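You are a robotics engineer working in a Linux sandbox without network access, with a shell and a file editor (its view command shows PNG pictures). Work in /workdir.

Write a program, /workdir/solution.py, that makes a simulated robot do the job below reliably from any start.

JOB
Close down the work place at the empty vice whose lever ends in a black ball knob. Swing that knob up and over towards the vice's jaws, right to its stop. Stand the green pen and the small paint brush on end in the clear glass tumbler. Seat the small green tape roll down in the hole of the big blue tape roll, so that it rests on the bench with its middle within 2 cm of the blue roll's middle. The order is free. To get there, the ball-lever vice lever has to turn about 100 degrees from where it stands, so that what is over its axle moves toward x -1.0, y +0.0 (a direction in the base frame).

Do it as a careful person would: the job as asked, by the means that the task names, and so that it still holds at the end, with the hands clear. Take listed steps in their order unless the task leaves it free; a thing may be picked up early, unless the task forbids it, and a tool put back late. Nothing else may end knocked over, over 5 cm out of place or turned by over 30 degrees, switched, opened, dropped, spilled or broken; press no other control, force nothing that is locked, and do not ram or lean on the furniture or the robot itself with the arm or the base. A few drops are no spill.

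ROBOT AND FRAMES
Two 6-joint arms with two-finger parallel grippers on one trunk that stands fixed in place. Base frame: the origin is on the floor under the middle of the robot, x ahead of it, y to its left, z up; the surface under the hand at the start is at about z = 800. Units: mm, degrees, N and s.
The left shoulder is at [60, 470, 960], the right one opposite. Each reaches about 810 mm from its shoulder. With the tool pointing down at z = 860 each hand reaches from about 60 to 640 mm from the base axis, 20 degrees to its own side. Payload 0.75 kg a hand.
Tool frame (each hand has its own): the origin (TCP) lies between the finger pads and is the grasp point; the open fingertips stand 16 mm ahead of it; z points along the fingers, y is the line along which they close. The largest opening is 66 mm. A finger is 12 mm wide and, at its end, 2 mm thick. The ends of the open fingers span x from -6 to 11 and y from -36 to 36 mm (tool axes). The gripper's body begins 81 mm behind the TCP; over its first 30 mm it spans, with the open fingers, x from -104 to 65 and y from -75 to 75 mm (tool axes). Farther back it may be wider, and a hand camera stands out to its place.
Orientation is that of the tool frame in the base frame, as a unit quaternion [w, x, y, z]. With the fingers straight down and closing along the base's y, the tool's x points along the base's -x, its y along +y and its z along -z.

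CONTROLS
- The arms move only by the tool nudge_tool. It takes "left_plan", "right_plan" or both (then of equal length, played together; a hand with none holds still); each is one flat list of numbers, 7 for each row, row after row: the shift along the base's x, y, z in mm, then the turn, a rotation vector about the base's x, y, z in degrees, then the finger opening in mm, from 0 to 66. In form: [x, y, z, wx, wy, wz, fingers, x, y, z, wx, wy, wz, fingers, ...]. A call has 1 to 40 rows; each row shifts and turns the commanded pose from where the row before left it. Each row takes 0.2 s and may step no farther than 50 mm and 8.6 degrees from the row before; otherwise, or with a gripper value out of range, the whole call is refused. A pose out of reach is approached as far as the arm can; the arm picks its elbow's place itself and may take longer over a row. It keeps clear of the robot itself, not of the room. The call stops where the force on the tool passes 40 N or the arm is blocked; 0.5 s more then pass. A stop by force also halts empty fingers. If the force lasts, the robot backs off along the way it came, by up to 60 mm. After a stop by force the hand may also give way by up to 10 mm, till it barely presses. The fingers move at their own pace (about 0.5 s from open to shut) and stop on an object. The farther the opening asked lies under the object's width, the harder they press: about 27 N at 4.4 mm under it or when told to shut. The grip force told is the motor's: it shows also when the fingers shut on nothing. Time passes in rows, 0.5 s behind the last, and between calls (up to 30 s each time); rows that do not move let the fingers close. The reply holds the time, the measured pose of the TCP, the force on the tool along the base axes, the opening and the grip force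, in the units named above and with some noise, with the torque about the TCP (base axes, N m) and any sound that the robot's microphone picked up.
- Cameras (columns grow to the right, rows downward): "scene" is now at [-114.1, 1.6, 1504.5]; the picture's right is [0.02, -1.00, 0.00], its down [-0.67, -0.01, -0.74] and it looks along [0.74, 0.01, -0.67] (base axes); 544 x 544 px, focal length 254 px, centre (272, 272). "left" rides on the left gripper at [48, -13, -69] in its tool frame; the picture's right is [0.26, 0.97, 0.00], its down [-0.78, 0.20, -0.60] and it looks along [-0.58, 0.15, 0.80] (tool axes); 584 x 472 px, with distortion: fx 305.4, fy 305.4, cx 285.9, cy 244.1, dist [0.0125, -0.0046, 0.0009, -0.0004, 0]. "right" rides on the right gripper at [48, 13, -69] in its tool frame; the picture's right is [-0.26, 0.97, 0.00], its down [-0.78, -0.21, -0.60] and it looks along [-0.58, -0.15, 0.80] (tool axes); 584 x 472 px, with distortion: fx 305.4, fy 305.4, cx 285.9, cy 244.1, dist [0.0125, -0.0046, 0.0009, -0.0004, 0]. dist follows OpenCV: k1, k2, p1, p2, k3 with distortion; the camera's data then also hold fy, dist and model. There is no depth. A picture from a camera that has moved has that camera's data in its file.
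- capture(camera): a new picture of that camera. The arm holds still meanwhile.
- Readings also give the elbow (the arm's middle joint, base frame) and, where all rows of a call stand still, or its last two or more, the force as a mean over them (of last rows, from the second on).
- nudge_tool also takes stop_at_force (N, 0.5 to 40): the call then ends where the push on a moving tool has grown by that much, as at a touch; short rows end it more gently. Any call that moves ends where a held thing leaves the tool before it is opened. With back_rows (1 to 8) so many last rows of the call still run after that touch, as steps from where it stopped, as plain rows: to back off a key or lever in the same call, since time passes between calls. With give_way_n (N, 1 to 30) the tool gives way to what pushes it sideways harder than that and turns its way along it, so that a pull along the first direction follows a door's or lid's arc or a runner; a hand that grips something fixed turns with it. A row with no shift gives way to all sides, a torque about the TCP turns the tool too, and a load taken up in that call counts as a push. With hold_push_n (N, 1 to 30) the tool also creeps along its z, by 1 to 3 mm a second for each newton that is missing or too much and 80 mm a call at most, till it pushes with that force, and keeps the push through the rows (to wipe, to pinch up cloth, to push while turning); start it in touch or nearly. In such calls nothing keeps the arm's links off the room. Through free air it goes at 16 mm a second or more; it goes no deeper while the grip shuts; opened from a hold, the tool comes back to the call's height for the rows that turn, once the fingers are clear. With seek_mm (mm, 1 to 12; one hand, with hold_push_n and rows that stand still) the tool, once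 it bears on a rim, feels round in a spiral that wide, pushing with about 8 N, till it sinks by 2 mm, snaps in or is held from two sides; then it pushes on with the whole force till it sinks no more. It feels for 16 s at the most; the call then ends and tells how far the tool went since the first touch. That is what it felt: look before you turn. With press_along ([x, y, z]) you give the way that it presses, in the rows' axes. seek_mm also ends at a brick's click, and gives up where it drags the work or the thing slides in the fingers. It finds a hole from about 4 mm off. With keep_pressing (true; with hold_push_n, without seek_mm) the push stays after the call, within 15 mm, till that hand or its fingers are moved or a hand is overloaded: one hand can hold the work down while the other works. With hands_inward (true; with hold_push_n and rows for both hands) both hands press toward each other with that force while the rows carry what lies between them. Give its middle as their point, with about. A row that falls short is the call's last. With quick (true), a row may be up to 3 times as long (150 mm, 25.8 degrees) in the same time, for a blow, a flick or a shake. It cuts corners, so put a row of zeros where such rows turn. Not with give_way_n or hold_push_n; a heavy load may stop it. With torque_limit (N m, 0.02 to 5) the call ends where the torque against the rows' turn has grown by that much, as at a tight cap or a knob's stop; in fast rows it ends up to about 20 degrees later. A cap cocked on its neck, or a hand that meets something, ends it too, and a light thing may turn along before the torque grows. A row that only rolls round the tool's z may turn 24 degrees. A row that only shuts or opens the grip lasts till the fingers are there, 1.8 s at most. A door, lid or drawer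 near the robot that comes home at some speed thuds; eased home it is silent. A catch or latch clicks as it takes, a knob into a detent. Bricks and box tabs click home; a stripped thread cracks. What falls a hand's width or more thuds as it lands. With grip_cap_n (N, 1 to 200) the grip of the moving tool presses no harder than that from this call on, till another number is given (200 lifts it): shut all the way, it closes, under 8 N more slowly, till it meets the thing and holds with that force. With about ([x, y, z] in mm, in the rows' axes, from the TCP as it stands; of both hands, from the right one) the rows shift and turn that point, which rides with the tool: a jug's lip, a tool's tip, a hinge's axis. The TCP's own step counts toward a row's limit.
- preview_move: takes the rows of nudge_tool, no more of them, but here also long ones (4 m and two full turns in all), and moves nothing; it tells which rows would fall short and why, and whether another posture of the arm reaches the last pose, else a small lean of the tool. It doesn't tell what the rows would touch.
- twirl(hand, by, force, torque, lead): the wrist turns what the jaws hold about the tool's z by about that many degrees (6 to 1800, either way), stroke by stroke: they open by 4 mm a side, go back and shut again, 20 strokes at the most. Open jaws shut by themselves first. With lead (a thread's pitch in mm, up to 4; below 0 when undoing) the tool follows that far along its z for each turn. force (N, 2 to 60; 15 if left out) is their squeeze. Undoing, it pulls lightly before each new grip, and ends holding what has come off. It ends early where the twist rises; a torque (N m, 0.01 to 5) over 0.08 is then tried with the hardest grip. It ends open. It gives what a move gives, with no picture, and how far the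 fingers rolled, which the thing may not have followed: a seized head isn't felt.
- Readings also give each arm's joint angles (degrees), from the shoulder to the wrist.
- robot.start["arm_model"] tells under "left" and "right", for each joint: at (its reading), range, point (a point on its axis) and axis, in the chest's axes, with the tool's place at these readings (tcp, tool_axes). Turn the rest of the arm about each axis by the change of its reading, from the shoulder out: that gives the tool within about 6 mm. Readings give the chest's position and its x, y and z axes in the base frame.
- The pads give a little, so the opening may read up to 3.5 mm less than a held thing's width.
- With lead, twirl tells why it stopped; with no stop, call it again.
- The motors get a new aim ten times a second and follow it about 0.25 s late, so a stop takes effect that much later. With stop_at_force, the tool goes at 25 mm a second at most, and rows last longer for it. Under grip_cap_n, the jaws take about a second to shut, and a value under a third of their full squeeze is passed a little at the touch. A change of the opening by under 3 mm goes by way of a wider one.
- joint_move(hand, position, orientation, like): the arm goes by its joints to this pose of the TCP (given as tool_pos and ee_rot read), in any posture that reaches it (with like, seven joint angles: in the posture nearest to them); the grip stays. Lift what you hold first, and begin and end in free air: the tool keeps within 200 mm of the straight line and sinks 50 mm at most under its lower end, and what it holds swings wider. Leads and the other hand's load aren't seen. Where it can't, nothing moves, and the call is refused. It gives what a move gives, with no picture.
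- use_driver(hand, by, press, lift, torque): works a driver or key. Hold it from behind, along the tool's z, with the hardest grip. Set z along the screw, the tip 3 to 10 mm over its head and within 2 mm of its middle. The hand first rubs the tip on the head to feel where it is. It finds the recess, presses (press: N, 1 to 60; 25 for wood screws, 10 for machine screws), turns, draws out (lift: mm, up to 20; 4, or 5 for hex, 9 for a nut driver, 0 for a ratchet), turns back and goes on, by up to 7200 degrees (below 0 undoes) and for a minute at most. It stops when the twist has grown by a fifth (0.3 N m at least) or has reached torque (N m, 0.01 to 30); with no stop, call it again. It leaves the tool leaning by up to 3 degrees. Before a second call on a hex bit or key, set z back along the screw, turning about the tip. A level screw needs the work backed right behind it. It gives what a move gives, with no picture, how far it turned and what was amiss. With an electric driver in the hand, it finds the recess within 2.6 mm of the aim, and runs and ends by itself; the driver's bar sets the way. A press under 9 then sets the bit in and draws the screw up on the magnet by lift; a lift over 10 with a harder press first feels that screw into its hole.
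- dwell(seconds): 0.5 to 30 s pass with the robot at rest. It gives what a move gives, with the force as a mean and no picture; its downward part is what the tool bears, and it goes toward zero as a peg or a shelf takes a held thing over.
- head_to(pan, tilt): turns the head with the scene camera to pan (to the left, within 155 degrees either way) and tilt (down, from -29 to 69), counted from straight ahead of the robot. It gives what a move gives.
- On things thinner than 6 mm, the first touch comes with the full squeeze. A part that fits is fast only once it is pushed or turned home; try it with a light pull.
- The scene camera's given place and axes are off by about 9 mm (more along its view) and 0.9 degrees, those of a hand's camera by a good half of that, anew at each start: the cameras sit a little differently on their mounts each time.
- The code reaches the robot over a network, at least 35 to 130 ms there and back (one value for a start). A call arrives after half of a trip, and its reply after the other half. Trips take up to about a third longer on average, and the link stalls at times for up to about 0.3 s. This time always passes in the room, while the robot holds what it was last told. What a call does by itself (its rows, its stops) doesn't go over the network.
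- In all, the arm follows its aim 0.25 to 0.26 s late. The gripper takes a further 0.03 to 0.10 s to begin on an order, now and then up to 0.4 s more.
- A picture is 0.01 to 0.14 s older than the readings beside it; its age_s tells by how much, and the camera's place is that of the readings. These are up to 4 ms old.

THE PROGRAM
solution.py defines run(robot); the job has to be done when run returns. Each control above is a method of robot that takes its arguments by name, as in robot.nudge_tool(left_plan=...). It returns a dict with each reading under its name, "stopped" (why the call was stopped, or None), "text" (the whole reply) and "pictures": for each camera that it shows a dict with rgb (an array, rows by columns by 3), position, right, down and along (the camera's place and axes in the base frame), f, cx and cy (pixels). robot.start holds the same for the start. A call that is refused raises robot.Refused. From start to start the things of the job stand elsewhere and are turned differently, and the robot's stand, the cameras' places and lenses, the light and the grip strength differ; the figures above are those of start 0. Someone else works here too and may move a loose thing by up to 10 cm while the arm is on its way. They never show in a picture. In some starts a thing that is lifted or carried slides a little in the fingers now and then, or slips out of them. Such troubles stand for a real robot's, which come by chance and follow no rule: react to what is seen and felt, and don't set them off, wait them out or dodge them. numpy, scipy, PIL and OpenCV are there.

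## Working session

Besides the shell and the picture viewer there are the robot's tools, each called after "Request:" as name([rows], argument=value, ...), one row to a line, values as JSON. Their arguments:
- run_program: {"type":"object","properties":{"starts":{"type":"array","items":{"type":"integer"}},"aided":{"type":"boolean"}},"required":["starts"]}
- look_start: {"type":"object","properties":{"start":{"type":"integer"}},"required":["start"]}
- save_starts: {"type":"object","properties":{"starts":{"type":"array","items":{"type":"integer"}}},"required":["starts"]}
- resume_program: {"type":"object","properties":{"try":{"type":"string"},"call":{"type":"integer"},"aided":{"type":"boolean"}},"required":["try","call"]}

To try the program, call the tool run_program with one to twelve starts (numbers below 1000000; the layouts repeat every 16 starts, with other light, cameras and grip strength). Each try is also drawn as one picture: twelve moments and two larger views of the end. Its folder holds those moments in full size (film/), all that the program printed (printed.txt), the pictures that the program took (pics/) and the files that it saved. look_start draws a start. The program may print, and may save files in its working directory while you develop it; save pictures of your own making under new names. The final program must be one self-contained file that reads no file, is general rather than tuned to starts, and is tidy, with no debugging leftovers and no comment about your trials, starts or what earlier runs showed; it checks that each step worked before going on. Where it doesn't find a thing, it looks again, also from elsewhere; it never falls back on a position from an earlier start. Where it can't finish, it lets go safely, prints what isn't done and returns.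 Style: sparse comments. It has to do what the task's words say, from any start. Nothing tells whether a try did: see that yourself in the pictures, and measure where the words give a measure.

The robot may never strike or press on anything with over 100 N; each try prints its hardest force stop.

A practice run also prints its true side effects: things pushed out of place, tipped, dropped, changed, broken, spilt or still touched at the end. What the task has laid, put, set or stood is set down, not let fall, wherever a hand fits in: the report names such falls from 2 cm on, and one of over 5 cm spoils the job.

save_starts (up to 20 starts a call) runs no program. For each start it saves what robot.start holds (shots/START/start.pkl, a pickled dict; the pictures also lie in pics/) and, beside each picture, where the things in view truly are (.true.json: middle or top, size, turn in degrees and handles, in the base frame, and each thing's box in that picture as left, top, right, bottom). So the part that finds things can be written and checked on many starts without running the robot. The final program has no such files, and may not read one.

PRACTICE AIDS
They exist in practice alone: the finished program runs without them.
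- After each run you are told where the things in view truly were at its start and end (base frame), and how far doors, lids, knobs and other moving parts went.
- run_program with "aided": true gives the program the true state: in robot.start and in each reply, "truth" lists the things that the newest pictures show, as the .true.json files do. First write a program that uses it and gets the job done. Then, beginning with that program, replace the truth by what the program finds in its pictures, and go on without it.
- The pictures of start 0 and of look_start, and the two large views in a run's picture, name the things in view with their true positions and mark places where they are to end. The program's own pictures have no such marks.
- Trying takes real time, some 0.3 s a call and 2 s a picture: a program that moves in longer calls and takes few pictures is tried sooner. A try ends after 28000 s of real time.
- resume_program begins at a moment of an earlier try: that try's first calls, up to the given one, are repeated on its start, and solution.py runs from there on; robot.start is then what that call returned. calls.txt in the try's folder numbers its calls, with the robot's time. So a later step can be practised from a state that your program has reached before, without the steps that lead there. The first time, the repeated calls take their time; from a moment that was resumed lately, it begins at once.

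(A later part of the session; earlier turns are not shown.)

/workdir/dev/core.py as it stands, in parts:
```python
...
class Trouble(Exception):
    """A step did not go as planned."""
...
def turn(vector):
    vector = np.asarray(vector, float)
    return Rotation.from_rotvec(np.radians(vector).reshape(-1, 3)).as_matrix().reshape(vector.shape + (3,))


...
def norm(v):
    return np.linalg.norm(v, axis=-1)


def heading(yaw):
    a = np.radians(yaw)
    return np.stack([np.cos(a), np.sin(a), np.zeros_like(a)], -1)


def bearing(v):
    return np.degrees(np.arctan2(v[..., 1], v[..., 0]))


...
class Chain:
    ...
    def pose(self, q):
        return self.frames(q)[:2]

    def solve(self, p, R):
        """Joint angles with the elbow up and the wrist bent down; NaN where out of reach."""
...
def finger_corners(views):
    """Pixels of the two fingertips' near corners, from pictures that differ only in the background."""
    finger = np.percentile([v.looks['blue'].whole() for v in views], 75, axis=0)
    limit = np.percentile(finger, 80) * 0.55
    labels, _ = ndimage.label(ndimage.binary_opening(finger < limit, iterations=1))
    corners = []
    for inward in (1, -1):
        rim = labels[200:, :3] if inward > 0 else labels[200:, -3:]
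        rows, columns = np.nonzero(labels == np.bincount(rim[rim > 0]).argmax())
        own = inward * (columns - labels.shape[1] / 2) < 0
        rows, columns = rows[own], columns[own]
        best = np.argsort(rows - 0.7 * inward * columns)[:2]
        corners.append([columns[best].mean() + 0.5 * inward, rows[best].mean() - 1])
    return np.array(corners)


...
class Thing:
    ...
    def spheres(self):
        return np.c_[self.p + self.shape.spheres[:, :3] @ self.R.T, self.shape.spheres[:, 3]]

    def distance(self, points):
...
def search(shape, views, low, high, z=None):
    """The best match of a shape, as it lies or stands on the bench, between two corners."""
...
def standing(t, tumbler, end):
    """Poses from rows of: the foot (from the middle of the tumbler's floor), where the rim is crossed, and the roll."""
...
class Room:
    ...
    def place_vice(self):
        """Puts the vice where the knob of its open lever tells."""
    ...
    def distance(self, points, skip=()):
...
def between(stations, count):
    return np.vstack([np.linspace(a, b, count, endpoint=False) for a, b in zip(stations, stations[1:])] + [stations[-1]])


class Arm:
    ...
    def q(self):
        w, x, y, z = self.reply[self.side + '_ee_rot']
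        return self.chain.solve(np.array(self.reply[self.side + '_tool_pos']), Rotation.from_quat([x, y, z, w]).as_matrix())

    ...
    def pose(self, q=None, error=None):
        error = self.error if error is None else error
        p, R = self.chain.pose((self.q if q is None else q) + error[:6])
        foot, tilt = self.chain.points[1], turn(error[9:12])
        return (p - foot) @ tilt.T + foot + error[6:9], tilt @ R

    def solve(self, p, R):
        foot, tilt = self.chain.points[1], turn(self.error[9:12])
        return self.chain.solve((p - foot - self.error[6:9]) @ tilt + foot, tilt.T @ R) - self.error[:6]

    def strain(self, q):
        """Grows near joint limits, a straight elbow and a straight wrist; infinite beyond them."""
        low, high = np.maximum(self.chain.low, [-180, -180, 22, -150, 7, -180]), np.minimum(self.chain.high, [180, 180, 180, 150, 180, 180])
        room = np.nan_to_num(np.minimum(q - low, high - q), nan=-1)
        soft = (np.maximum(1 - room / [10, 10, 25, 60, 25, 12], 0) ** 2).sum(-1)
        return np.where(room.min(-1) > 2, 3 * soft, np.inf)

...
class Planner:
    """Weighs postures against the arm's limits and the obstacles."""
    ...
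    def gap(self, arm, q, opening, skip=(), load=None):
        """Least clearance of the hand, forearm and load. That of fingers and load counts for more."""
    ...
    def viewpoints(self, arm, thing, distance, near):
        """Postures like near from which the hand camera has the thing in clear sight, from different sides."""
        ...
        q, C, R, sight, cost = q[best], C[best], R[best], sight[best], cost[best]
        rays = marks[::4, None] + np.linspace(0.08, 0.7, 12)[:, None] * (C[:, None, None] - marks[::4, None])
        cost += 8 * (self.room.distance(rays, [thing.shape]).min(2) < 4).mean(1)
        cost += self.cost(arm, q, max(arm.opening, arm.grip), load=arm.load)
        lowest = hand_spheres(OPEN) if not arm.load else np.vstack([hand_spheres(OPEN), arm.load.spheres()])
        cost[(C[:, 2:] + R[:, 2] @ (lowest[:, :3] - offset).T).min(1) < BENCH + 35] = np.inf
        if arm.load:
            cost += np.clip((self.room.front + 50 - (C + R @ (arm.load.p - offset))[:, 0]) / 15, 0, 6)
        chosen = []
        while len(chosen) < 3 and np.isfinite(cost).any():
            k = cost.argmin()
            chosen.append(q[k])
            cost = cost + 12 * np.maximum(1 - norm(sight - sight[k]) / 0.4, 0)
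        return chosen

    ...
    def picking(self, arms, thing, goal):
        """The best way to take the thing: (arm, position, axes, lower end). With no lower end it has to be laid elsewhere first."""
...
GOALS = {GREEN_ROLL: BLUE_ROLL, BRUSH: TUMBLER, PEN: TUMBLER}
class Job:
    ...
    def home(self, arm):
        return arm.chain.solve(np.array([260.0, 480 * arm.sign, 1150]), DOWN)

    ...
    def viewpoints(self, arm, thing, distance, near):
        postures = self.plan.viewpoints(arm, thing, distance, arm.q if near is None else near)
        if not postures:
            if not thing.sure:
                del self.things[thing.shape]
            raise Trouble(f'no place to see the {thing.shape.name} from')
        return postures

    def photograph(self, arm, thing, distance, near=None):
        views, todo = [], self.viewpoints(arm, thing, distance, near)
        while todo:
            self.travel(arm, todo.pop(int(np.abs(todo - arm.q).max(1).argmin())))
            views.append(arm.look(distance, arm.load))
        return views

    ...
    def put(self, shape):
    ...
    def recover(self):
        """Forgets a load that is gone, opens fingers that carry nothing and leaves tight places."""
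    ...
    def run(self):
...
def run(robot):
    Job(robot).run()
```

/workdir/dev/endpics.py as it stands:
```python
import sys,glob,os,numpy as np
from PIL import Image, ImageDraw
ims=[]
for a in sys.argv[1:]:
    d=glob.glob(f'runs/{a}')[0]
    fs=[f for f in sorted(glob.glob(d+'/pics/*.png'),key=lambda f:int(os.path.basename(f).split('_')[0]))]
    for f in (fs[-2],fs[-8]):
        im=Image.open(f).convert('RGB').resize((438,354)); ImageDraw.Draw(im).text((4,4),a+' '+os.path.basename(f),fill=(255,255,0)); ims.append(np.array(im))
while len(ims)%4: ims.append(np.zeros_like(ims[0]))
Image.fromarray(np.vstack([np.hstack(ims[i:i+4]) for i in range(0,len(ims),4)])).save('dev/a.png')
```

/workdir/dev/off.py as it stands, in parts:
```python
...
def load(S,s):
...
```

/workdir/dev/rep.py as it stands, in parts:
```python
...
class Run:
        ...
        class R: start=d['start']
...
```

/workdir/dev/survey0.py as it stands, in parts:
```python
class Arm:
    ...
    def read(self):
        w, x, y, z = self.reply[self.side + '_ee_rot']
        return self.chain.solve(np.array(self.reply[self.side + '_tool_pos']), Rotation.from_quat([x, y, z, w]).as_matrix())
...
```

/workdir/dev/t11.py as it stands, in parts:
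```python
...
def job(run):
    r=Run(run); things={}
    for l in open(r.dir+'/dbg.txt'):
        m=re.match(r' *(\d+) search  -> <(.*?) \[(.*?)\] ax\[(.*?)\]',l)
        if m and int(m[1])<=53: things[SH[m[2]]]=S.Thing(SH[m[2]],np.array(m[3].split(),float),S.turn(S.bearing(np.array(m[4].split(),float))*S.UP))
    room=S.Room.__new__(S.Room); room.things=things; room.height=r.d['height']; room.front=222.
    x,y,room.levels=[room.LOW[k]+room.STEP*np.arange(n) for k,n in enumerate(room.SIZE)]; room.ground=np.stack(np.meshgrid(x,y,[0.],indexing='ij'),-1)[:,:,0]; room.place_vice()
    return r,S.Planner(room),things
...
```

```bash
cd /workdir && cat > dev/marg.py <<'EOF'
import sys,re,glob,numpy as np
for f in sorted(sum([glob.glob(f'runs/{a}*/dbg.txt') for a in sys.argv[1:]],[])):
    L=open(f).read().split('\n'); sc={}; F=[]; lev=False
    for l in L:
        m=re.match(r' *(\d+) (search|confirm|search_tumbler|search_knob)  -> <(.*?) \[.* s(-?[\d.]+)>',l)
        if m:
            kind='sv' if int(m[1])<=53 else {'search':'in','confirm':'cf','search_tumbler':'tb','search_knob':'in'}[m[2]]
            sc.setdefault(kind,{}).setdefault(m[3],[]).append(float(m[4]))
        m=re.search(r'move . \[(.*?)\] err \[(.*?)\].*F \[(.*?)\]',l)
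        if m: F.append((np.linalg.norm(np.array(m[3].split(),float)),np.linalg.norm(np.array(m[2].split(),float)),l.split()[0]))
    ab={'green roll':'g','blue roll':'B','tumbler':'T','brush':'b','pen':'p','ball knob':'k'}
    print(f[5:-8].replace('start',''),' | '.join(k+' '+' '.join('%s%02d'%(ab[n],100*min(v)) for n,v in sorted(d.items())) for k,d in sc.items()),'| F %.0f@%s'%(max(F)[0],max(F)[2]))
EOF
python3 dev/marg.py 027 028; python3 dev/feel.py 027 028;  python3 dev/endpics.py 028_start62 028_start65 028_start70 028_start64
```

```text
027_50 sv k60 B64 b82 g89 p90 T55 | in k66 B86 b90 g13 p96 T56 | cf k60 B77 b83 g89 p87 T33 | tb b73 p67 | F 30@189
027_51 sv k64 B72 b83 g87 p91 T64 | in k67 B69 b89 g95 p96 T64 | cf k63 B75 b83 g89 p86 T67 | tb b72 p65 | F 29@138
027_52 sv k63 B66 b84 g88 p92 T68 | in k68 B81 b88 g26 p95 T63 | cf k61 B75 b84 g87 p84 T52 | tb b66 p75 | F 34@170
027_53 sv k64 B71 b82 g88 p90 T62 | in k70 B74 b88 g92 p95 T41 | cf k57 B64 b82 g86 p87 T42 | tb b72 p67 | F 29@218
027_54 sv k62 B74 b82 g87 p94 T68 | in k71 B81 b87 g16 p74 T53 | cf k65 B75 b82 g87 p85 T52 | tb b60 p05 | F 31@288
027_55 sv k64 B69 b78 g86 p92 T70 | in k71 B76 b87 g95 p78 T61 | cf k59 B77 b86 g89 p85 T81 | tb b40 p04 | F 27@261
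027_56 sv k64 B76 b85 g89 p93 T70 | in k62 B82 b86 g95 p95 T38 | cf k61 B70 b84 g89 p85 T34 | tb b53 p77 | F 33@243
027_57 sv k66 B81 b82 g88 p91 T74 | in k74 B79 b88 g96 p96 T47 | cf k60 B72 b81 g89 p87 T66 | tb b67 p73 | F 31@125
027_58 sv k63 B69 b81 g88 p92 T54 | in k61 B78 b87 g95 p94 T57 | cf k56 B79 b84 g89 p85 T84 | tb b66 p72 | F 29@187
027_59 sv k63 B79 b75 g91 p82 T63 | in k65 B85 b88 g96 p14 T65 | cf k56 B79 b84 g89 p85 T39 | tb b50 p77 | F 28@86
027_60 sv k61 B68 b82 g91 p91 T66 | in k63 B79 b87 g94 p94 T48 | cf k56 B78 b84 g90 p87 T35 | tb b60 p67 | F 32@59
027_61 sv k64 B75 b81 g87 p91 T65 | in k67 B77 b88 g95 p96 T40 | cf k57 B77 b83 g88 p84 T45 | tb b55 p72 | F 29@179
028_62 sv k64 B75 b80 g88 p94 T62 | in k73 B71 b88 g95 p95 T59 | cf k64 B67 b85 g89 p86 T38 | tb b61 p64 | F 26@155
028_63 sv k63 B69 b78 g89 p92 T62 | in k69 B78 b76 g96 p94 T43 | cf k62 B76 b83 g90 p88 T36 | tb b56 p78 | F 33@200
028_64 sv k64 B56 b78 g88 p92 T71 | in k67 B78 b79 g00 p96 T52 | cf k63 B76 b83 g89 p86 T44 | tb b67 p76 | F 36@190
028_65 sv k64 B80 b77 g91 p94 T72 | in k67 B75 b90 g95 p95 T59 | cf k61 B70 b86 g89 p84 T41 | tb b56 p74 | F 34@148
028_66 sv k64 B73 b83 g89 p90 T59 | in k60 B85 b90 g96 p96 T48 | cf k59 B71 b85 g89 p86 T22 | tb b54 p79 | F 27@175
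028_67 sv k62 B80 b82 g87 p88 T63 | in k70 B68 b89 g96 p95 T68 | cf k64 B78 b87 g90 p84 T64 | tb b74 p72 | F 29@137
028_68 sv k64 B70 b84 g86 p91 T59 | in k73 B74 b87 g18 p96 T67 | cf k61 B61 b83 g86 p85 T56 | tb b12 p80 | F 35@188
028_69 sv k62 B78 b80 g87 p91 T60 | in k65 B81 b87 g95 p94 T48 | cf k55 B76 b83 g89 p87 T43 | tb b70 p71 | F 29@168
028_70 sv k66 B69 b82 g86 p93 T60 | in k67 B74 b87 g95 p96 T62 | cf k61 B59 b81 g88 p86 T48 | tb b65 p70 | F 33@191
028_71 sv k65 B72 b68 g84 p88 T56 | in k71 B77 b81 g22 p95 T54 | cf k62 B78 b82 g89 p86 T54 | tb b61 p78 | F 29@214
028_72 sv k66 B76 b85 g87 p93 T64 | in k70 B79 b91 g97 p94 T41 | cf k63 B68 b85 g89 p85 T37 | tb b50 p69 | F 32@130
028_73 sv k65 B62 b82 g77 p89 T77 | in k73 B79 b87 g95 p96 T57 | cf k64 B70 b80 g88 p87 T61 | tb b69 p70 | F 29@92
027_50 gain 2.0 2.0 1.7 -0.0 | lag 0.4 0.3 0.5 0.6 2.6 | F 10 8 22
027_51 gain 2.2 1.5 1.9 1.0 -0.0 | lag 0.2 -0.0 0.4 0.7 1.6 3.6 | F 18 22 28
027_52 gain 1.6 1.9 1.0 0.2 | lag -0.9 -0.7 -0.6 0.5 2.2 | F 14 22 31
027_53 gain 2.0 1.8 1.7 0.2 | lag 0.3 0.2 0.3 0.5 2.4 | F 16 19 24
027_54 gain 2.0 1.9 1.9 0.6 0.2 | lag 0.6 0.4 0.7 1.0 2.1 4.2 | F 16 20 28
027_55 gain 1.6 2.3 0.4 | lag -0.9 -0.7 -0.9 0.6 | F 11 11 25
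027_56 gain 1.6 1.9 2.0 0.0 0.0 | lag 1.0 1.2 1.4 1.4 3.4 5.4 | F 11 11 16
027_57 gain 2.0 1.6 2.1 0.6 | lag 0.3 0.3 0.6 0.6 2.0 | F 12 11 25
027_58 gain 2.1 1.2 2.5 0.0 | lag -0.2 -0.4 0.4 -0.1 1.9 | F 15 14 25
027_59 gain 1.6 1.5 1.0 1.0 0.2 | lag -0.3 0.2 0.6 1.6 2.6 4.5 | F 15 26 27
027_60 gain 2.0 1.5 1.2 0.2 | lag -1.0 -1.0 -0.4 0.3 2.1 | F 14 23 27
027_61 gain 2.0 1.6 1.0 1.0 -0.2 | lag 0.1 0.0 0.4 1.5 2.4 4.5 | F 13 27 28
028_62 gain 2.5 1.6 2.3 0.4 | lag 1.1 0.8 1.1 0.9 2.5 | F 13 17 22
028_63 gain 1.6 1.9 2.9 0.2 0.2 | lag 1.3 1.8 1.9 1.0 2.6 4.7 | F 11 14 33
028_64 gain 2.5 1.6 1.9 1.5 0.0 0.0 | lag 1.9 1.6 1.8 1.9 2.6 4.6 6.5 | F 14 17 33
028_65 gain 2.0 2.0 1.7 0.2 | lag -0.0 -0.1 -0.3 0.0 2.0 | F 17 21 25
028_66 gain 1.6 2.0 2.1 0.0 | lag 0.5 0.9 0.8 0.8 2.8 | F 13 17 21
028_67 gain 2.1 2.0 1.6 0.0 | lag 0.2 0.3 0.2 0.6 2.5 | F 13 25 27
028_68 gain 2.3 2.0 1.5 0.4 | lag 0.4 0.3 0.1 0.6 2.2 | F 12 13 25
028_69 gain 2.0 1.6 1.9 0.2 | lag -0.1 0.1 0.3 0.3 2.1 | F 12 15 26
028_70 gain 2.5 0.6 2.7 0.4 0.2 | lag 0.2 -0.3 1.1 0.2 1.7 3.6 | F 15 18 33
028_71 gain 1.9 2.3 1.6 0.2 0.0 | lag 0.4 0.4 0.2 0.4 2.3 4.3 | F 13 19 28
028_72 gain 1.4 1.9 3.1 0.0 0.2 | lag 1.0 1.5 1.7 0.7 2.6 4.6 | F 12 13 26
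028_73 gain 2.3 1.6 1.6 -0.2 | lag 0.7 0.5 0.7 1.2 3.3 | F 13 14 26
```

View /workdir/dev/a.png

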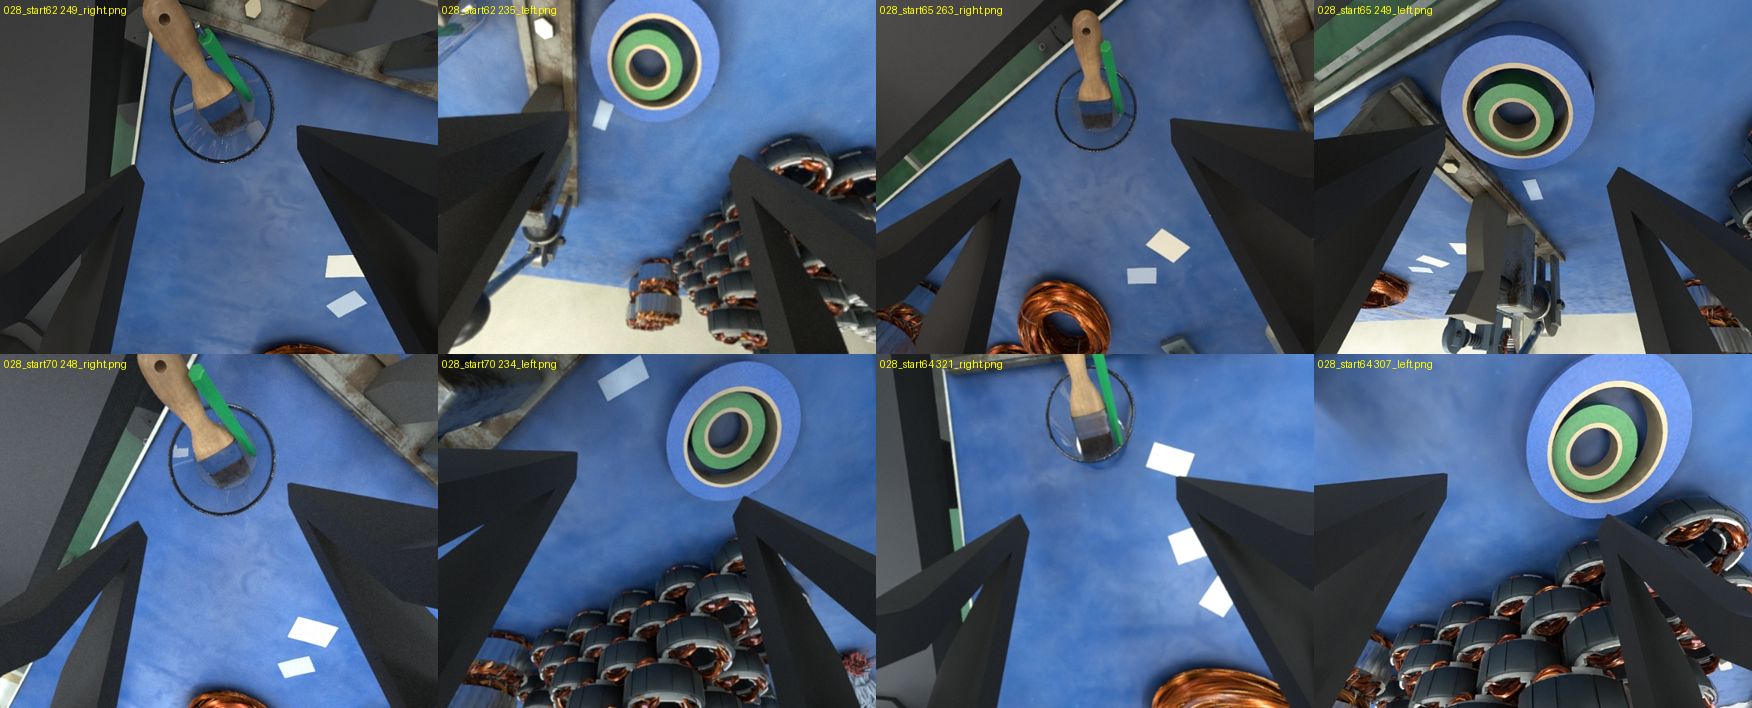

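```bash
cd /workdir && ls -t dev/*.py | head -30 | tr '\n' ' '; echo; grep -l "default_rng\|random" dev/t*.py
```

```text
dev/marg.py dev/core.py dev/p5.py dev/endpics.py dev/t40.py dev/p1.py dev/p3.py dev/p4.py dev/low.py dev/cl.py dev/feel.py dev/t16.py dev/t15.py dev/p2.py dev/e34.py dev/rep.py dev/p2b.py dev/e33.py dev/mem.py dev/e32.py dev/t14.py dev/force.py dev/t13.py dev/e31.py dev/debug.py dev/e30.py dev/t12.py dev/exp1.py dev/fric.py dev/exp_head.py 
dev/t13.py
```

```bash
cd /workdir; cat dev/t13.py; nproc; free -g | head -2; python3 - <<'EOF'
import json,glob,re
import numpy as np
rows={}
for d in sorted(glob.glob('/workdir/runs/02[78]_*')):
    s=int(d.split('start')[1])%16
    if s in rows: continue
    t={}
    for l in open(d+'/dbg.txt'):
        m=re.match(r' *(\d+) search  -> <(.*?) \[(.*?)\] ax\[(.*?)\]',l)
        if m and int(m[1])<=53: t[m[2]]=np.array(m[3].split(),float)[:2]
    rows[s]=t
for s in sorted(rows):
    t=rows[s]; y0=t['ball knob'][1]
    print('%2d'%s,'vice y %4.0f'%y0,*['%s %3.0f %4.0f |'%(k[:5],v[0],v[1]-y0) for k,v in t.items() if k!='ball knob'])
EOF
```

```text
from t11 import *
ims=[]
for run in sys.argv[1:]:
    r,plan,things=job(run); arms=list(r.arms.values()); rng=np.random.default_rng(1); room=plan.room
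    px=lambda p:(int((300-p[1])*.6),int((750-p[0])*.6))
    v,u=np.mgrid[:360,:540]; h=room.height[((750-v/.6-90)/6).astype(int),((300-u/.6+840)/6).astype(int)]
    im=np.repeat(np.clip(255-h*1.2-30*(h>0),0,255).astype(np.uint8)[...,None],3,2).copy()
    T=things[S.TUMBLER]; cv2.circle(im,px(T.p),24,(0,0,255),1)
    out=[]
    for sh in (S.BRUSH,S.PEN):
        own=things.pop(sh); n=bad=mk=0; t0=time.time()
        if sh is S.PEN:
            p,R=S.standing(np.array([[0,-25,4,0,22,90.]]),T,102); things[S.BRUSH]=S.Thing(S.BRUSH,p[0],R[0])
        while n<(100 if sh is S.BRUSH else 50):
            c=own.p+rng.uniform(0,1.1)*(T.p-own.p)+rng.normal(0,55,3); c[2]=sh.z
            th=S.Thing(sh,c,S.turn(rng.uniform(0,360)*S.UP)); sp=th.spheres()
            if (room.distance(sp[:,:3])-sp[:,3]).min()<-2 or sp[:,0].min()<190: continue
            n+=1
            ok=False
            try:
                arm,p,R,foot=plan.picking(arms,th,T)
                if foot is not None: continue
                arm.load=S.in_hand(th,p,R); arm.carried=lambda:th; arm.reply=dict(arm.reply,**{arm.side+'_opening':sh.width})
                p2,R2=plan.clearing(arm,T); th2=S.Thing(sh,p2+R2@arm.load.p,R2@arm.load.R); arm.load=None
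                ok=plan.picking(arms,th2,T)[3] is not None; mk+=1
                cv2.line(im,px(th2.p+th2.R[:,0]*-55),px(th2.p+th2.R[:,0]*80),(0,0,255),1)
            except S.Trouble as e: print(e)
            bad+=not ok
            a,b=c+th.R[:,0]*(-50 if sh is S.BRUSH else -60),c+th.R[:,0]*(100 if sh is S.BRUSH else 70)
            col=(0,200,0) if ok else (255,0,0) if sh is S.BRUSH else (255,0,255)
            cv2.line(im,px(a),px(b),col,1 if ok else 2)
            if not ok: cv2.circle(im,px(a),4,col,-1)
        out.append('%s bad %d shifted %d /%d %.1fs'%(sh.name,bad,mk,n,(time.time()-t0)/n))
    print(run,out,flush=True); ims.append(im)
save(ims)
2
               total        used        free      shared  buff/cache   available
Mem:               3           0           3           0           0           3
 0 vice y  103 green 297  266 | blue  428  182 | tumbl 423 -116 | brush 248 -392 | pen 424 -272 |
 1 vice y  124 green 302  197 | blue  286   83 | tumbl 302 -226 | brush 344 -437 | pen 426 -251 |
 2 vice y  -84 green 265  286 | blue  275   79 | tumbl 249 -156 | brush 448 -293 | pen 410 -171 |
 3 vice y  124 green 248  318 | blue  258  116 | tumbl 296 -220 | brush 267 -416 | pen 417 -241 |
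 4 vice y  115 green 258  283 | blue  422  139 | tumbl 309 -121 | brush 261 -404 | pen 437 -250 |
 5 vice y  -88 green 243  298 | blue  415  122 | tumbl 279  -95 | brush 323 -329 | pen 400 -136 |
 6 vice y  118 green 251  248 | blue  345  135 | tumbl 297 -130 | brush 290 -424 | pen 458 -254 |
 7 vice y  112 green 260  337 | blue  332  142 | tumbl 422 -154 | brush 263 -358 | pen 370 -256 |
 8 vice y  108 green 252  253 | blue  392  143 | tumbl 307  -70 | brush 347 -477 | pen 420 -236 |
 9 vice y  209 green 258  236 | blue  405  137 | tumbl 410 -183 | brush 372 -429 | pen 344 -310 |
10 vice y  -93 green 242  387 | blue  398  144 | tumbl 300 -186 | brush 324 -385 | pen 415 -195 |
11 vice y  -83 green 284  291 | blue  345  138 | tumbl 338  -82 | brush 363 -395 | pen 267 -286 |
12 vice y  -97 green 285  348 | blue  432  154 | tumbl 362  -61 | brush 279 -332 | pen 379 -365 |
13 vice y  106 green 233  243 | blue  292  149 | tumbl 411  -80 | brush 395 -322 | pen 284 -214 |
14 vice y  115 green 272  280 | blue  308   93 | tumbl 302  -88 | brush 322 -332 | pen 428 -225 |
15 vice y  115 green 286  252 | blue  401  133 | tumbl 387  -90 | brush 303 -423 | pen 285 -245 |
```

```bash
cd /workdir && cat > dev/dry.py <<'EOF'
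# dry run of the planning on made-up layouts: perfect arms, perception stubbed
from t11 import *
import io,contextlib
A,J=S.Arm,S.Job
A.q=property(lambda s:s.__dict__.get('_q',s.chain.solve(np.array([260.,480*s.sign,1150]),S.DOWN)))
A.opening=property(lambda s:s.load.shape.width*0.8 if s.load and s.grip==0 else 32. if s.grip==0 else s.grip)
A.force=property(lambda s:25)
G={}
def follow(s,path,pace=32,learn=True):
    path=S.between(np.vstack([s.q,path]),12)
    if not np.isfinite(path).all(): raise S.Trouble('the way is out of reach')
    if pace==32 and len(path)>14:
        g=G['job'].plan.gap(s,path[3:-3],s.opening,load=s.load).min(); G['gap']=min(G['gap'],g)
    lim=np.minimum(path-s.chain.low,s.chain.high-path).min(); G['lim']=min(G['lim'],lim)
    s._q=path[-1]
A.follow=follow
A.squeeze=lambda s,g:setattr(s,'grip',float(np.clip(g,0,66)))
A.look=lambda s,*a,**k:None
def inspect(s,arm,shape,near=None):
    s.photograph(arm,s.things[shape],180,near); s.measured[shape]=arm; return s.things[shape],None
J.inspect=inspect
J.confirm=lambda s,arm,thing,d:thing
J.check_load=lambda s,arm:arm.load
def is_put(s,shape):
    arm=s.handled[shape]; arm.grip=S.OPEN; t,_=s.inspect(arm,S.GOALS[shape]); th=s.things[shape]
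    done=S.norm((th.p-t.p)[:2])<50 and (shape is S.GREEN_ROLL or th.p[2]>850)
    if done and shape is S.BRUSH and abs(th.R[2,0])>0.9:
        b=S.bearing(th.p-t.p); p,R=S.standing(np.array([[*(-26*S.heading(b))[:2],4,*(28*S.heading(b))[:2],b]]),t,102); s.things[shape]=S.Thing(shape,p[0],R[0])
    return done
J.is_put=is_put
_lk=J.lead_knob
J.lead_knob=lambda s,arm,path:min(_lk(s,arm,path),141.3)
J.survey=lambda s:None
BOX={S.GREEN_ROLL:(230,310,190,395),S.BLUE_ROLL:(245,440,75,190),S.TUMBLER:(238,435,-235,-58),S.BRUSH:(240,450,-490,-290),S.PEN:(255,465,-375,-130)}
def solid(t):
    if t.shape.wall: return np.c_[t.p*[1,1,0]+[0,0,806]+(sum(t.shape.wall)-4)*S.heading(np.arange(0,360,20)),np.full(18,4)]
    return t.spheres()
def dry(seed,shifts=(0,0,0,-100,100)):
    rng=np.random.default_rng(seed); run=['028_start64','028_start66','028_start73','028_start69','028_start70'][rng.integers(5)]
    r,plan,things=job(run); room=plan.room; shift=rng.choice(shifts)
    room.height=np.roll(room.height,int(shift/6),1); knob=things[S.BALL]; things.clear(); things[S.BALL]=S.Thing(S.BALL,knob.p+[0,int(shift/6)*6,0]); room.place_vice()
    y0=things[S.BALL].p[1]
    for sh in (S.BLUE_ROLL,S.TUMBLER,S.GREEN_ROLL,S.BRUSH,S.PEN):
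        while True:
            a,b,c,d=BOX[sh]; R=S.turn(rng.uniform(0,360)*S.UP); p=np.array([rng.uniform(a,b),y0+rng.uniform(c,d),sh.z])-R[:,0]*{S.BRUSH:25,S.PEN:5}.get(sh,0)
            t=S.Thing(sh,p,R); sp=solid(t)
            fixed=(room.distance(sp[:,:3],list(things))-sp[:,3]).min()
            loose=min([(o.distance(sp[:,:3])-sp[:,3]).min() for k,o in things.items() if k is not S.BALL]+[99])
            if fixed>2 and loose>25 and (sp[:,0]-sp[:,3]).min()>195: break
        things[sh]=t
    first=dict(things)
    j=J.__new__(J); j.arms=list(r.arms.values()); j.things,j.handled,j.measured,j.plan,j.foot,j.sweeps=things,{},{},plan,None,99
    G.update(job=j,gap=99,lim=99); out=io.StringIO()
    return j,first,out,y0
if __name__=='__main__':
    for seed in range(int(sys.argv[1]),int(sys.argv[2])):
        j,first,out,y0=dry(seed); t=time.time()
        with contextlib.redirect_stdout(out): j.run()
        L=out.getvalue().strip().split('\n'); msgs=['%s x%d'%(m,L.count(m)) for m in dict.fromkeys(L)]
        print(seed,'y0 %.0f'%y0,'gap %.0f lim %.0f %.0fs'%(G['gap'],G['lim'],time.time()-t),'OK' if 'closed down' in L[-1] else 'FAIL',*[m for m in msgs if 'closed down' not in m],sep=' | ',flush=True)
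EOF
export OMP_NUM_THREADS=1; (timeout 560 python3 dev/dry.py 0 40 > /tmp/d0.txt 2>&1 &) ; timeout 560 python3 dev/dry.py 100 140 > /tmp/d1.txt 2>&1; cat /tmp/d0.txt /tmp/d1.txt | cut -c1-220
```

```text
0 | y0 21 | gap 28 lim 8 32s | FAIL | no place to see the pen from x20 | no way to reach the knob x10 | Not done: the pen into the tumbler; the lever to its stop x1
1 | y0 209 | gap 18 lim 8 12s | OK
2 | y0 117 | gap 25 lim 16 33s | FAIL | no place to see the pen from x20 | Not done: the pen into the tumbler x1
3 | y0 117 | gap 28 lim 15 27s | FAIL | no place to see the pen from x20 | Not done: the pen into the tumbler x1
4 | y0 6 | gap 26 lim 16 15s | FAIL | no way to reach the knob x10 | Not done: the lever to its stop x1
5 | y0 6 | gap 26 lim 14 15s | FAIL | no way to reach the knob x10 | Not done: the lever to its stop x1
6 | y0 209 | gap 35 lim 9 12s | OK
7 | y0 21 | gap 28 lim 17 32s | FAIL | no place to see the pen from x20 | no way to reach the knob x10 | Not done: the pen into the tumbler; the lever to its stop x1
8 | y0 -90 | gap 31 lim 13 13s | OK
9 | y0 305 | gap 31 lim 11 12s | OK
10 | y0 6 | gap 26 lim 17 16s | FAIL | no way to reach the knob x10 | Not done: the lever to its stop x1
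11 | y0 103 | gap 23 lim 11 14s | OK
12 | y0 -90 | gap 31 lim 13 13s | OK
13 | y0 213 | gap 22 lim 17 51s | FAIL | no place to see the pen from x20 | Not done: the pen into the tumbler x1
14 | y0 199 | gap 28 lim 13 13s | OK
15 | y0 21 | gap 29 lim 17 36s | FAIL | no place to see the pen from x20 | no way to reach the knob x10 | Not done: the pen into the tumbler; the lever to its stop x1
16 | y0 209 | gap 33 lim 13 13s | OK
17 | y0 6 | gap 26 lim 14 16s | FAIL | no way to reach the knob x10 | Not done: the lever to its stop x1
18 | y0 117 | gap 30 lim 16 31s | FAIL | no place to see the pen from x20 | Not done: the pen into the tumbler x1
19 | y0 209 | gap 31 lim 12 13s | OK
20 | y0 117 | gap 30 lim 11 32s | FAIL | no place to see the pen from x20 | Not done: the pen into the tumbler x1
21 | y0 -180 | gap 25 lim 10 15s | OK | the green roll had to be laid elsewhere for a better hold x1
22 | y0 -90 | gap 31 lim 9 13s | OK
23 | y0 7 | gap 27 lim 16 18s | FAIL | no way to reach the knob x10 | Not done: the lever to its stop x1
24 | y0 -84 | gap 29 lim 11 19s | OK
100 | y0 6 | gap 8 lim 17 16s | FAIL | no way to reach the knob x10 | Not done: the lever to its stop x1
101 | y0 12 | gap 36 lim 14 17s | FAIL | no way to reach the knob x10 | Not done: the lever to its stop x1
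102 | y0 209 | gap 34 lim 8 12s | OK
103 | y0 209 | gap 35 lim 15 12s | OK
104 | y0 6 | gap 26 lim 8 15s | FAIL | no way to reach the knob x10 | Not done: the lever to its stop x1
105 | y0 -180 | gap 36 lim 17 12s | OK
106 | y0 305 | gap 33 lim 13 12s | OK
107 | y0 7 | gap 20 lim 17 13s | FAIL | no way to reach the knob x10 | Not done: the lever to its stop x1
108 | y0 199 | gap 28 lim 8 11s | OK
109 | y0 209 | gap 31 lim 11 12s | OK
110 | y0 305 | gap 29 lim 16 13s | OK
111 | y0 209 | gap 34 lim 9 12s | OK
112 | y0 103 | gap 23 lim 11 12s | OK
113 | y0 -84 | gap 25 lim 11 12s | OK
114 | y0 7 | gap 18 lim 13 15s | FAIL | no way to reach the knob x10 | Not done: the lever to its stop x1
115 | y0 -186 | gap 30 lim 15 14s | OK
116 | y0 -84 | gap 27 lim 11 14s | OK
117 | y0 199 | gap 28 lim 6 12s | OK
118 | y0 12 | gap 29 lim 14 16s | FAIL | no way to reach the knob x10 | Not done: the lever to its stop x1
119 | y0 305 | gap 33 lim 16 14s | OK
120 | y0 12 | gap 32 lim 7 16s | FAIL | no way to reach the knob x10 | Not done: the lever to its stop x1
121 | y0 -180 | gap 30 lim 9 14s | OK
122 | y0 213 | gap 27 lim 12 27s | FAIL | no place to see the pen from x20 | Not done: the pen into the tumbler x1
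123 | y0 7 | gap 31 lim 5 17s | FAIL | no way to reach the knob x10 | Not done: the lever to its stop x1
124 | y0 21 | gap 22 lim 13 35s | FAIL | no place to see the pen from x20 | no way to reach the knob x10 | Not done: the pen into the tumbler; the lever to its stop x1
125 | y0 305 | gap 35 lim 4 13s | OK
126 | y0 -84 | gap 27 lim 11 13s | OK
127 | y0 209 | gap 34 lim 7 11s | OK
128 | y0 -186 | gap 26 lim 4 13s | OK
129 | y0 209 | gap 24 lim 3 13s | OK
130 | y0 -90 | gap 30 lim 13 13s | OK
131 | y0 113 | gap 26 lim 8 12s | OK
132 | y0 117 | gap 30 lim 6 35s | FAIL | no place to see the pen from x20 | Not done: the pen into the tumbler x1
133 | y0 305 | gap 33 lim 11 16s | OK
```

```bash
cd /workdir && cat > dev/t41.py <<'EOF'
from dry import *
import traceback
for seed in map(int,sys.argv[1:]):
    j,first,out,y0=dry(seed)
    print(seed,'y0',y0,*['%s %s %.0f'%(s.name,t.p[:2].round(),S.bearing(t.R[:,0])) for s,t in first.items()],sep=' | ')
    try:
        for sh in S.GOALS: j.recover(); j.put(sh)
    except S.Trouble as e:
        print('   ',e,[f.name for f in traceback.extract_tb(e.__traceback__)],'pen now',j.things.get(S.PEN) and j.things[S.PEN].p,'handled',{k.name:v.side for k,v in j.handled.items()})
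        for a in j.arms: print('    ',a.side,len(j.plan.viewpoints(a,j.things[S.PEN],180,a.q)))
        try: a,p,R,f=j.plan.picking(j.arms,j.things[S.PEN],j.things[S.TUMBLER]); print('    picking',a.side,p,f,a.solve(p,R))
        except S.Trouble as e: print(e)
EOF
export OMP_NUM_THREADS=1; python3 dev/t41.py 2 3 13 18 20 122 132
```

```text
2 | y0 | 116.6 | ball knob [737. 117.] 0 | blue roll [299. 267.] 20 | tumbler [268. -42.] -158 | green roll [264. 436.] -119 | brush [ 359. -290.] -12 | pen [ 326. -138.] 67
    no place to see the pen from ['<module>', 'put', 'pick', 'inspect', 'photograph', 'viewpoints'] pen now [ 325.73 -137.81  804.5 ] handled {'green roll': 'left', 'brush': 'right'}
     left 3
     right 0
    picking right [ 305.43 -186.6   816.75] 73.0 [ 46.76  14.36 125.06  10.15  28.03 153.86]
3 | y0 | 116.6 | ball knob [737. 117.] 0 | blue roll [401. 259.] 85 | tumbler [323. -34.] 34 | green roll [289. 330.] 58 | brush [ 368. -303.] 141 | pen [ 399. -168.] 11
    no place to see the pen from ['<module>', 'put', 'pick', 'inspect', 'photograph', 'viewpoints'] pen now [ 398.55 -167.66  804.5 ] handled {'green roll': 'left', 'brush': 'right'}
     left 3
     right 0
    picking right [ 346.66 -177.67  816.75] 73.0 [  50.65   19.96  115.43  -18.93   35.03 -122.36]
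13 | y0 | 212.6 | ball knob [737. 213.] 0 | blue roll [430. 358.] 28 | tumbler [398.  -8.] 103 | green roll [295. 486.] 158 | brush [ 317. -122.] 179 | pen [271.  20.] -163
    no place to see the pen from ['<module>', 'put', 'pick', 'inspect', 'photograph', 'viewpoints'] pen now [270.6   20.19 804.5 ] handled {'green roll': 'left', 'brush': 'right'}
     left 3
     right 0
    picking right [216.64   3.51 816.65] -63.0 [ 80.51  33.75  92.76 -32.04  47.1  -92.21]
18 | y0 | 116.6 | ball knob [737. 117.] 0 | blue roll [300. 201.] -102 | tumbler [349.  -4.] -11 | green roll [268. 332.] -152 | brush [ 404. -215.] 113 | pen [255. -28.] -77
    no place to see the pen from ['<module>', 'put', 'pick', 'inspect', 'photograph', 'viewpoints'] pen now [255.4  -27.88 804.5 ] handled {'green roll': 'left', 'brush': 'right'}
     left 3
     right 0
    picking right [268.44 -82.83 816.65] -63.0 [ 54.09  23.4  112.16  32.88  34.3  107.77]
20 | y0 | 116.6 | ball knob [737. 117.] 0 | blue roll [269. 252.] 166 | tumbler [ 252. -101.] 147 | green roll [286. 399.] -5 | brush [ 313. -294.] -130 | pen [ 357. -182.] -139
    no place to see the pen from ['<module>', 'put', 'pick', 'inspect', 'photograph', 'viewpoints'] pen now [ 356.95 -182.35  804.5 ] handled {'green roll': 'left', 'brush': 'right'}
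     left 3
     right 0
    picking right [ 398.27 -146.85  816.65] 73.0 [43.75 50.56 60.36 -0.81 94.12  7.51]
122 | y0 | 212.6 | ball knob [737. 213.] 0 | blue roll [319. 312.] 63 | tumbler [338. 114.] -64 | green roll [303. 592.] 27 | brush [ 349. -156.] 12 | pen [429. -43.] 51
    no place to see the pen from ['<module>', 'put', 'pick', 'inspect', 'photograph', 'viewpoints'] pen now [429.03 -42.82 804.5 ] handled {'green roll': 'left', 'brush': 'right'}
     left 3
     right 0
    picking right [394.24 -84.69 816.65] 73.0 [  50.55   29.79  100.32   -7.56   27.09 -164.11]
132 | y0 | 116.6 | ball knob [737. 117.] 0 | blue roll [390. 293.] -70 | tumbler [358. -23.] -59 | green roll [278. 349.] -5 | brush [ 282. -158.] -87 | pen [ 409. -107.] 2
    no place to see the pen from ['<module>', 'put', 'pick', 'inspect', 'photograph', 'viewpoints'] pen now [ 409.38 -107.23  804.5 ] handled {'green roll': 'left', 'brush': 'right'}
     left 3
     right 0
    picking right [ 462.3  -105.27  816.37] -63.0 [41.54 50.99 56.22  1.39 77.75 43.16]
```

```bash
cd /workdir && cat > dev/t42.py <<'EOF'
from dry import *
j,first,out,y0=dry(int(sys.argv[1]))
try:
    for sh in S.GOALS: j.recover(); j.put(sh)
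except S.Trouble as e: print(e)
a=j.arms[1]; print('q',a.q,'grip',a.grip,'load',a.load,'opening',a.opening,'pose',a.pose()[0]); print({k.name:v.p for k,v in j.things.items()})
oc=S.Planner.cost
def c(s,arm,q,*x,**k):
    r=oc(s,arm,q,*x,**k); print('cost',len(q),np.isfinite(r).sum(),'strain ok',np.isfinite(arm.strain(q)).sum(),'tool z',np.percentile(arm.pose(q[np.isfinite(q).all(1)])[0][:,2],[0,50,100])); return r
S.Planner.cost=c
print(len(j.plan.viewpoints(a,j.things[S.PEN],180,a.q)))
import inspect as I
src=I.getsource(S.Planner.viewpoints).replace("        chosen = []","        print(np.isfinite(cost).sum(),np.isnan(cost).sum()); chosen = []").replace("        best = np.argsort","        print('first',np.isfinite(cost).sum(),np.isnan(cost).sum(),np.sort(cost)[[0,599]]); best = np.argsort")
import textwrap; ns={}; exec(textwrap.dedent(src),S.__dict__,ns); ns['viewpoints'](j.plan,a,j.things[S.PEN],180,a.q)
EOF
export OMP_NUM_THREADS=1; python3 dev/t42.py 2
```

```text
no place to see the pen from
q [  93.13   39.22   59.81  -28.06   65.1  -114.1 ] grip 66.0 load None opening 66.0 pose [111.7  125.31 935.6 ]
{'ball knob': array([ 737.3,  116.6, 1004.3]), 'blue roll': array([298.62, 267.2 , 825.  ]), 'tumbler': array([267.56, -41.82, 892.  ]), 'pen': array([ 325.73, -137.81,  804.5 ]), 'green roll': array([298.09, 270.68, 818.98]), 'brush': array([239.39, -25.5 , 898.51])}
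cost 600 428 strain ok 600 tool z [785.79 820.72 850.88]
0
first 1525 0 [15.45 28.38]
cost 600 428 strain ok 600 tool z [785.79 820.72 850.88]
0 0
```

```bash
cd /workdir && python3 - <<'EOF'
s=open('dev/dry.py').read()
s=s.replace("A.q=property(lambda s:s.__dict__.get('_q',s.chain.solve(np.array([260.,480*s.sign,1150]),S.DOWN)))","_oq=A.q.fget\nA.q=property(lambda s:s.__dict__['_q'] if '_q' in s.__dict__ else _oq(s))")
s=s.replace("    G.update(job=j","    for a in j.arms: a._q=j.home(a)\n    G.update(job=j")
s=s.replace("shift=rng.choice(shifts)","shift=rng.choice(shifts); shift*=abs(things[S.BALL].p[1]+shift)>60")
open('dev/dry.py','w').write(s)
EOF
export OMP_NUM_THREADS=1; (timeout 570 python3 dev/dry.py 0 60 > /tmp/d0.txt 2>&1 &) ; timeout 570 python3 dev/dry.py 100 160 > /tmp/d1.txt 2>&1; cat /tmp/d0.txt /tmp/d1.txt | wc -l; cat /tmp/d0.txt /tmp/d1.txt | grep -v "OK$" | cut -c1-220; cat /tmp/d0.txt /tmp/d1.txt | awk '{print $7}' | sort -n | head -8 | tr '\n' ' '; cat /tmp/d0.txt /tmp/d1.txt | awk '{print $9}' | sort -n | head -8 | tr '\n' ' '
```

```text
71
21 | y0 -180 | gap 34 lim 17 13s | OK | the green roll had to be laid elsewhere for a better hold x1
31 | y0 305 | gap 30 lim 8 20s | OK | the brush had to be laid elsewhere for a better hold x1
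107 | y0 103 | gap 23 lim 15 15s | OK | the pen had to be laid elsewhere for a better hold x1
18 23 23 23 23 23 23 23 5 7 7 7 8 8 8 9 
```

```bash
cd /workdir && python3 - <<'EOF'
s=open('dev/dry.py').read()
s=s.replace("    first=dict(things)\n","""    if seed>=1000:
        sh=[S.GREEN_ROLL,S.GREEN_ROLL,S.PEN,S.BRUSH,S.TUMBLER,S.BLUE_ROLL][seed%6]; old=things.pop(sh); G['moved']=sh.name
        while True:
            t=S.Thing(sh,old.p+rng.uniform(40,100)*S.heading(rng.uniform(0,360)),old.R); sp=solid(t)
            if (room.distance(sp[:,:3])-sp[:,3]).min()>4 and (sp[:,0]-sp[:,3]).min()>190: break
        things[sh]=t
    first=dict(things)
""")
s=s.replace("'y0 %.0f'%y0,","'y0 %.0f'%y0+G.get('moved','').replace(' ','_').join('()'),")
open('dev/dry.py','w').write(s)
EOF
export OMP_NUM_THREADS=1; (python3 dev/dry.py 1000 1110 > /tmp/d0.txt 2>&1 &) ; python3 dev/dry.py 2000 2110 > /tmp/d1.txt 2>&1; sleep 45; cat /tmp/d0.txt /tmp/d1.txt | wc -l; cat /tmp/d0.txt /tmp/d1.txt | grep -v "OK$" | cut -c1-260
```

```text
Still running in the background as job /tmp/bash_jobs.1000/6bac75f7e7ea (pid 8242).
```

```bash
cd /workdir; ls /tmp/bash_jobs.1000/6bac75f7e7ea; pgrep -af dry.py; cat /tmp/d0.txt /tmp/d1.txt | wc -l; cat /tmp/d0.txt /tmp/d1.txt | grep -v "OK$" | cut -c1-260
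```

```text
pid
rc
stderr
stdout
waiter
220
1017 | y0 213(brush) | gap 32 lim 14 13s | OK | the brush had to be laid elsewhere for a better hold x1
1019 | y0 -84(blue_roll) | gap 27 lim 11 16s | OK | the pen had to be laid elsewhere for a better hold x1
1046 | y0 103(pen) | gap 23 lim 15 16s | OK | the pen had to be laid elsewhere for a better hold x1
1096 | y0 305(tumbler) | gap 33 lim 9 23s | OK | the pen had to be laid elsewhere for a better hold x1
2021 | y0 -186(blue_roll) | gap 34 lim 10 14s | OK | the brush had to be laid elsewhere for a better hold x1
2050 | y0 -84(tumbler) | gap 27 lim 11 14s | OK | the brush had to be laid elsewhere for a better hold x1
2051 | y0 209(blue_roll) | gap 38 lim 12 16s | OK | the pen had to be laid elsewhere for a better hold x1
2099 | y0 209(blue_roll) | gap 22 lim 11 19s | OK | the pen had to be laid elsewhere for a better hold x1
2100 | y0 117(green_roll) | gap 30 lim 9 17s | OK | the pen had to be laid elsewhere for a better hold x1
```

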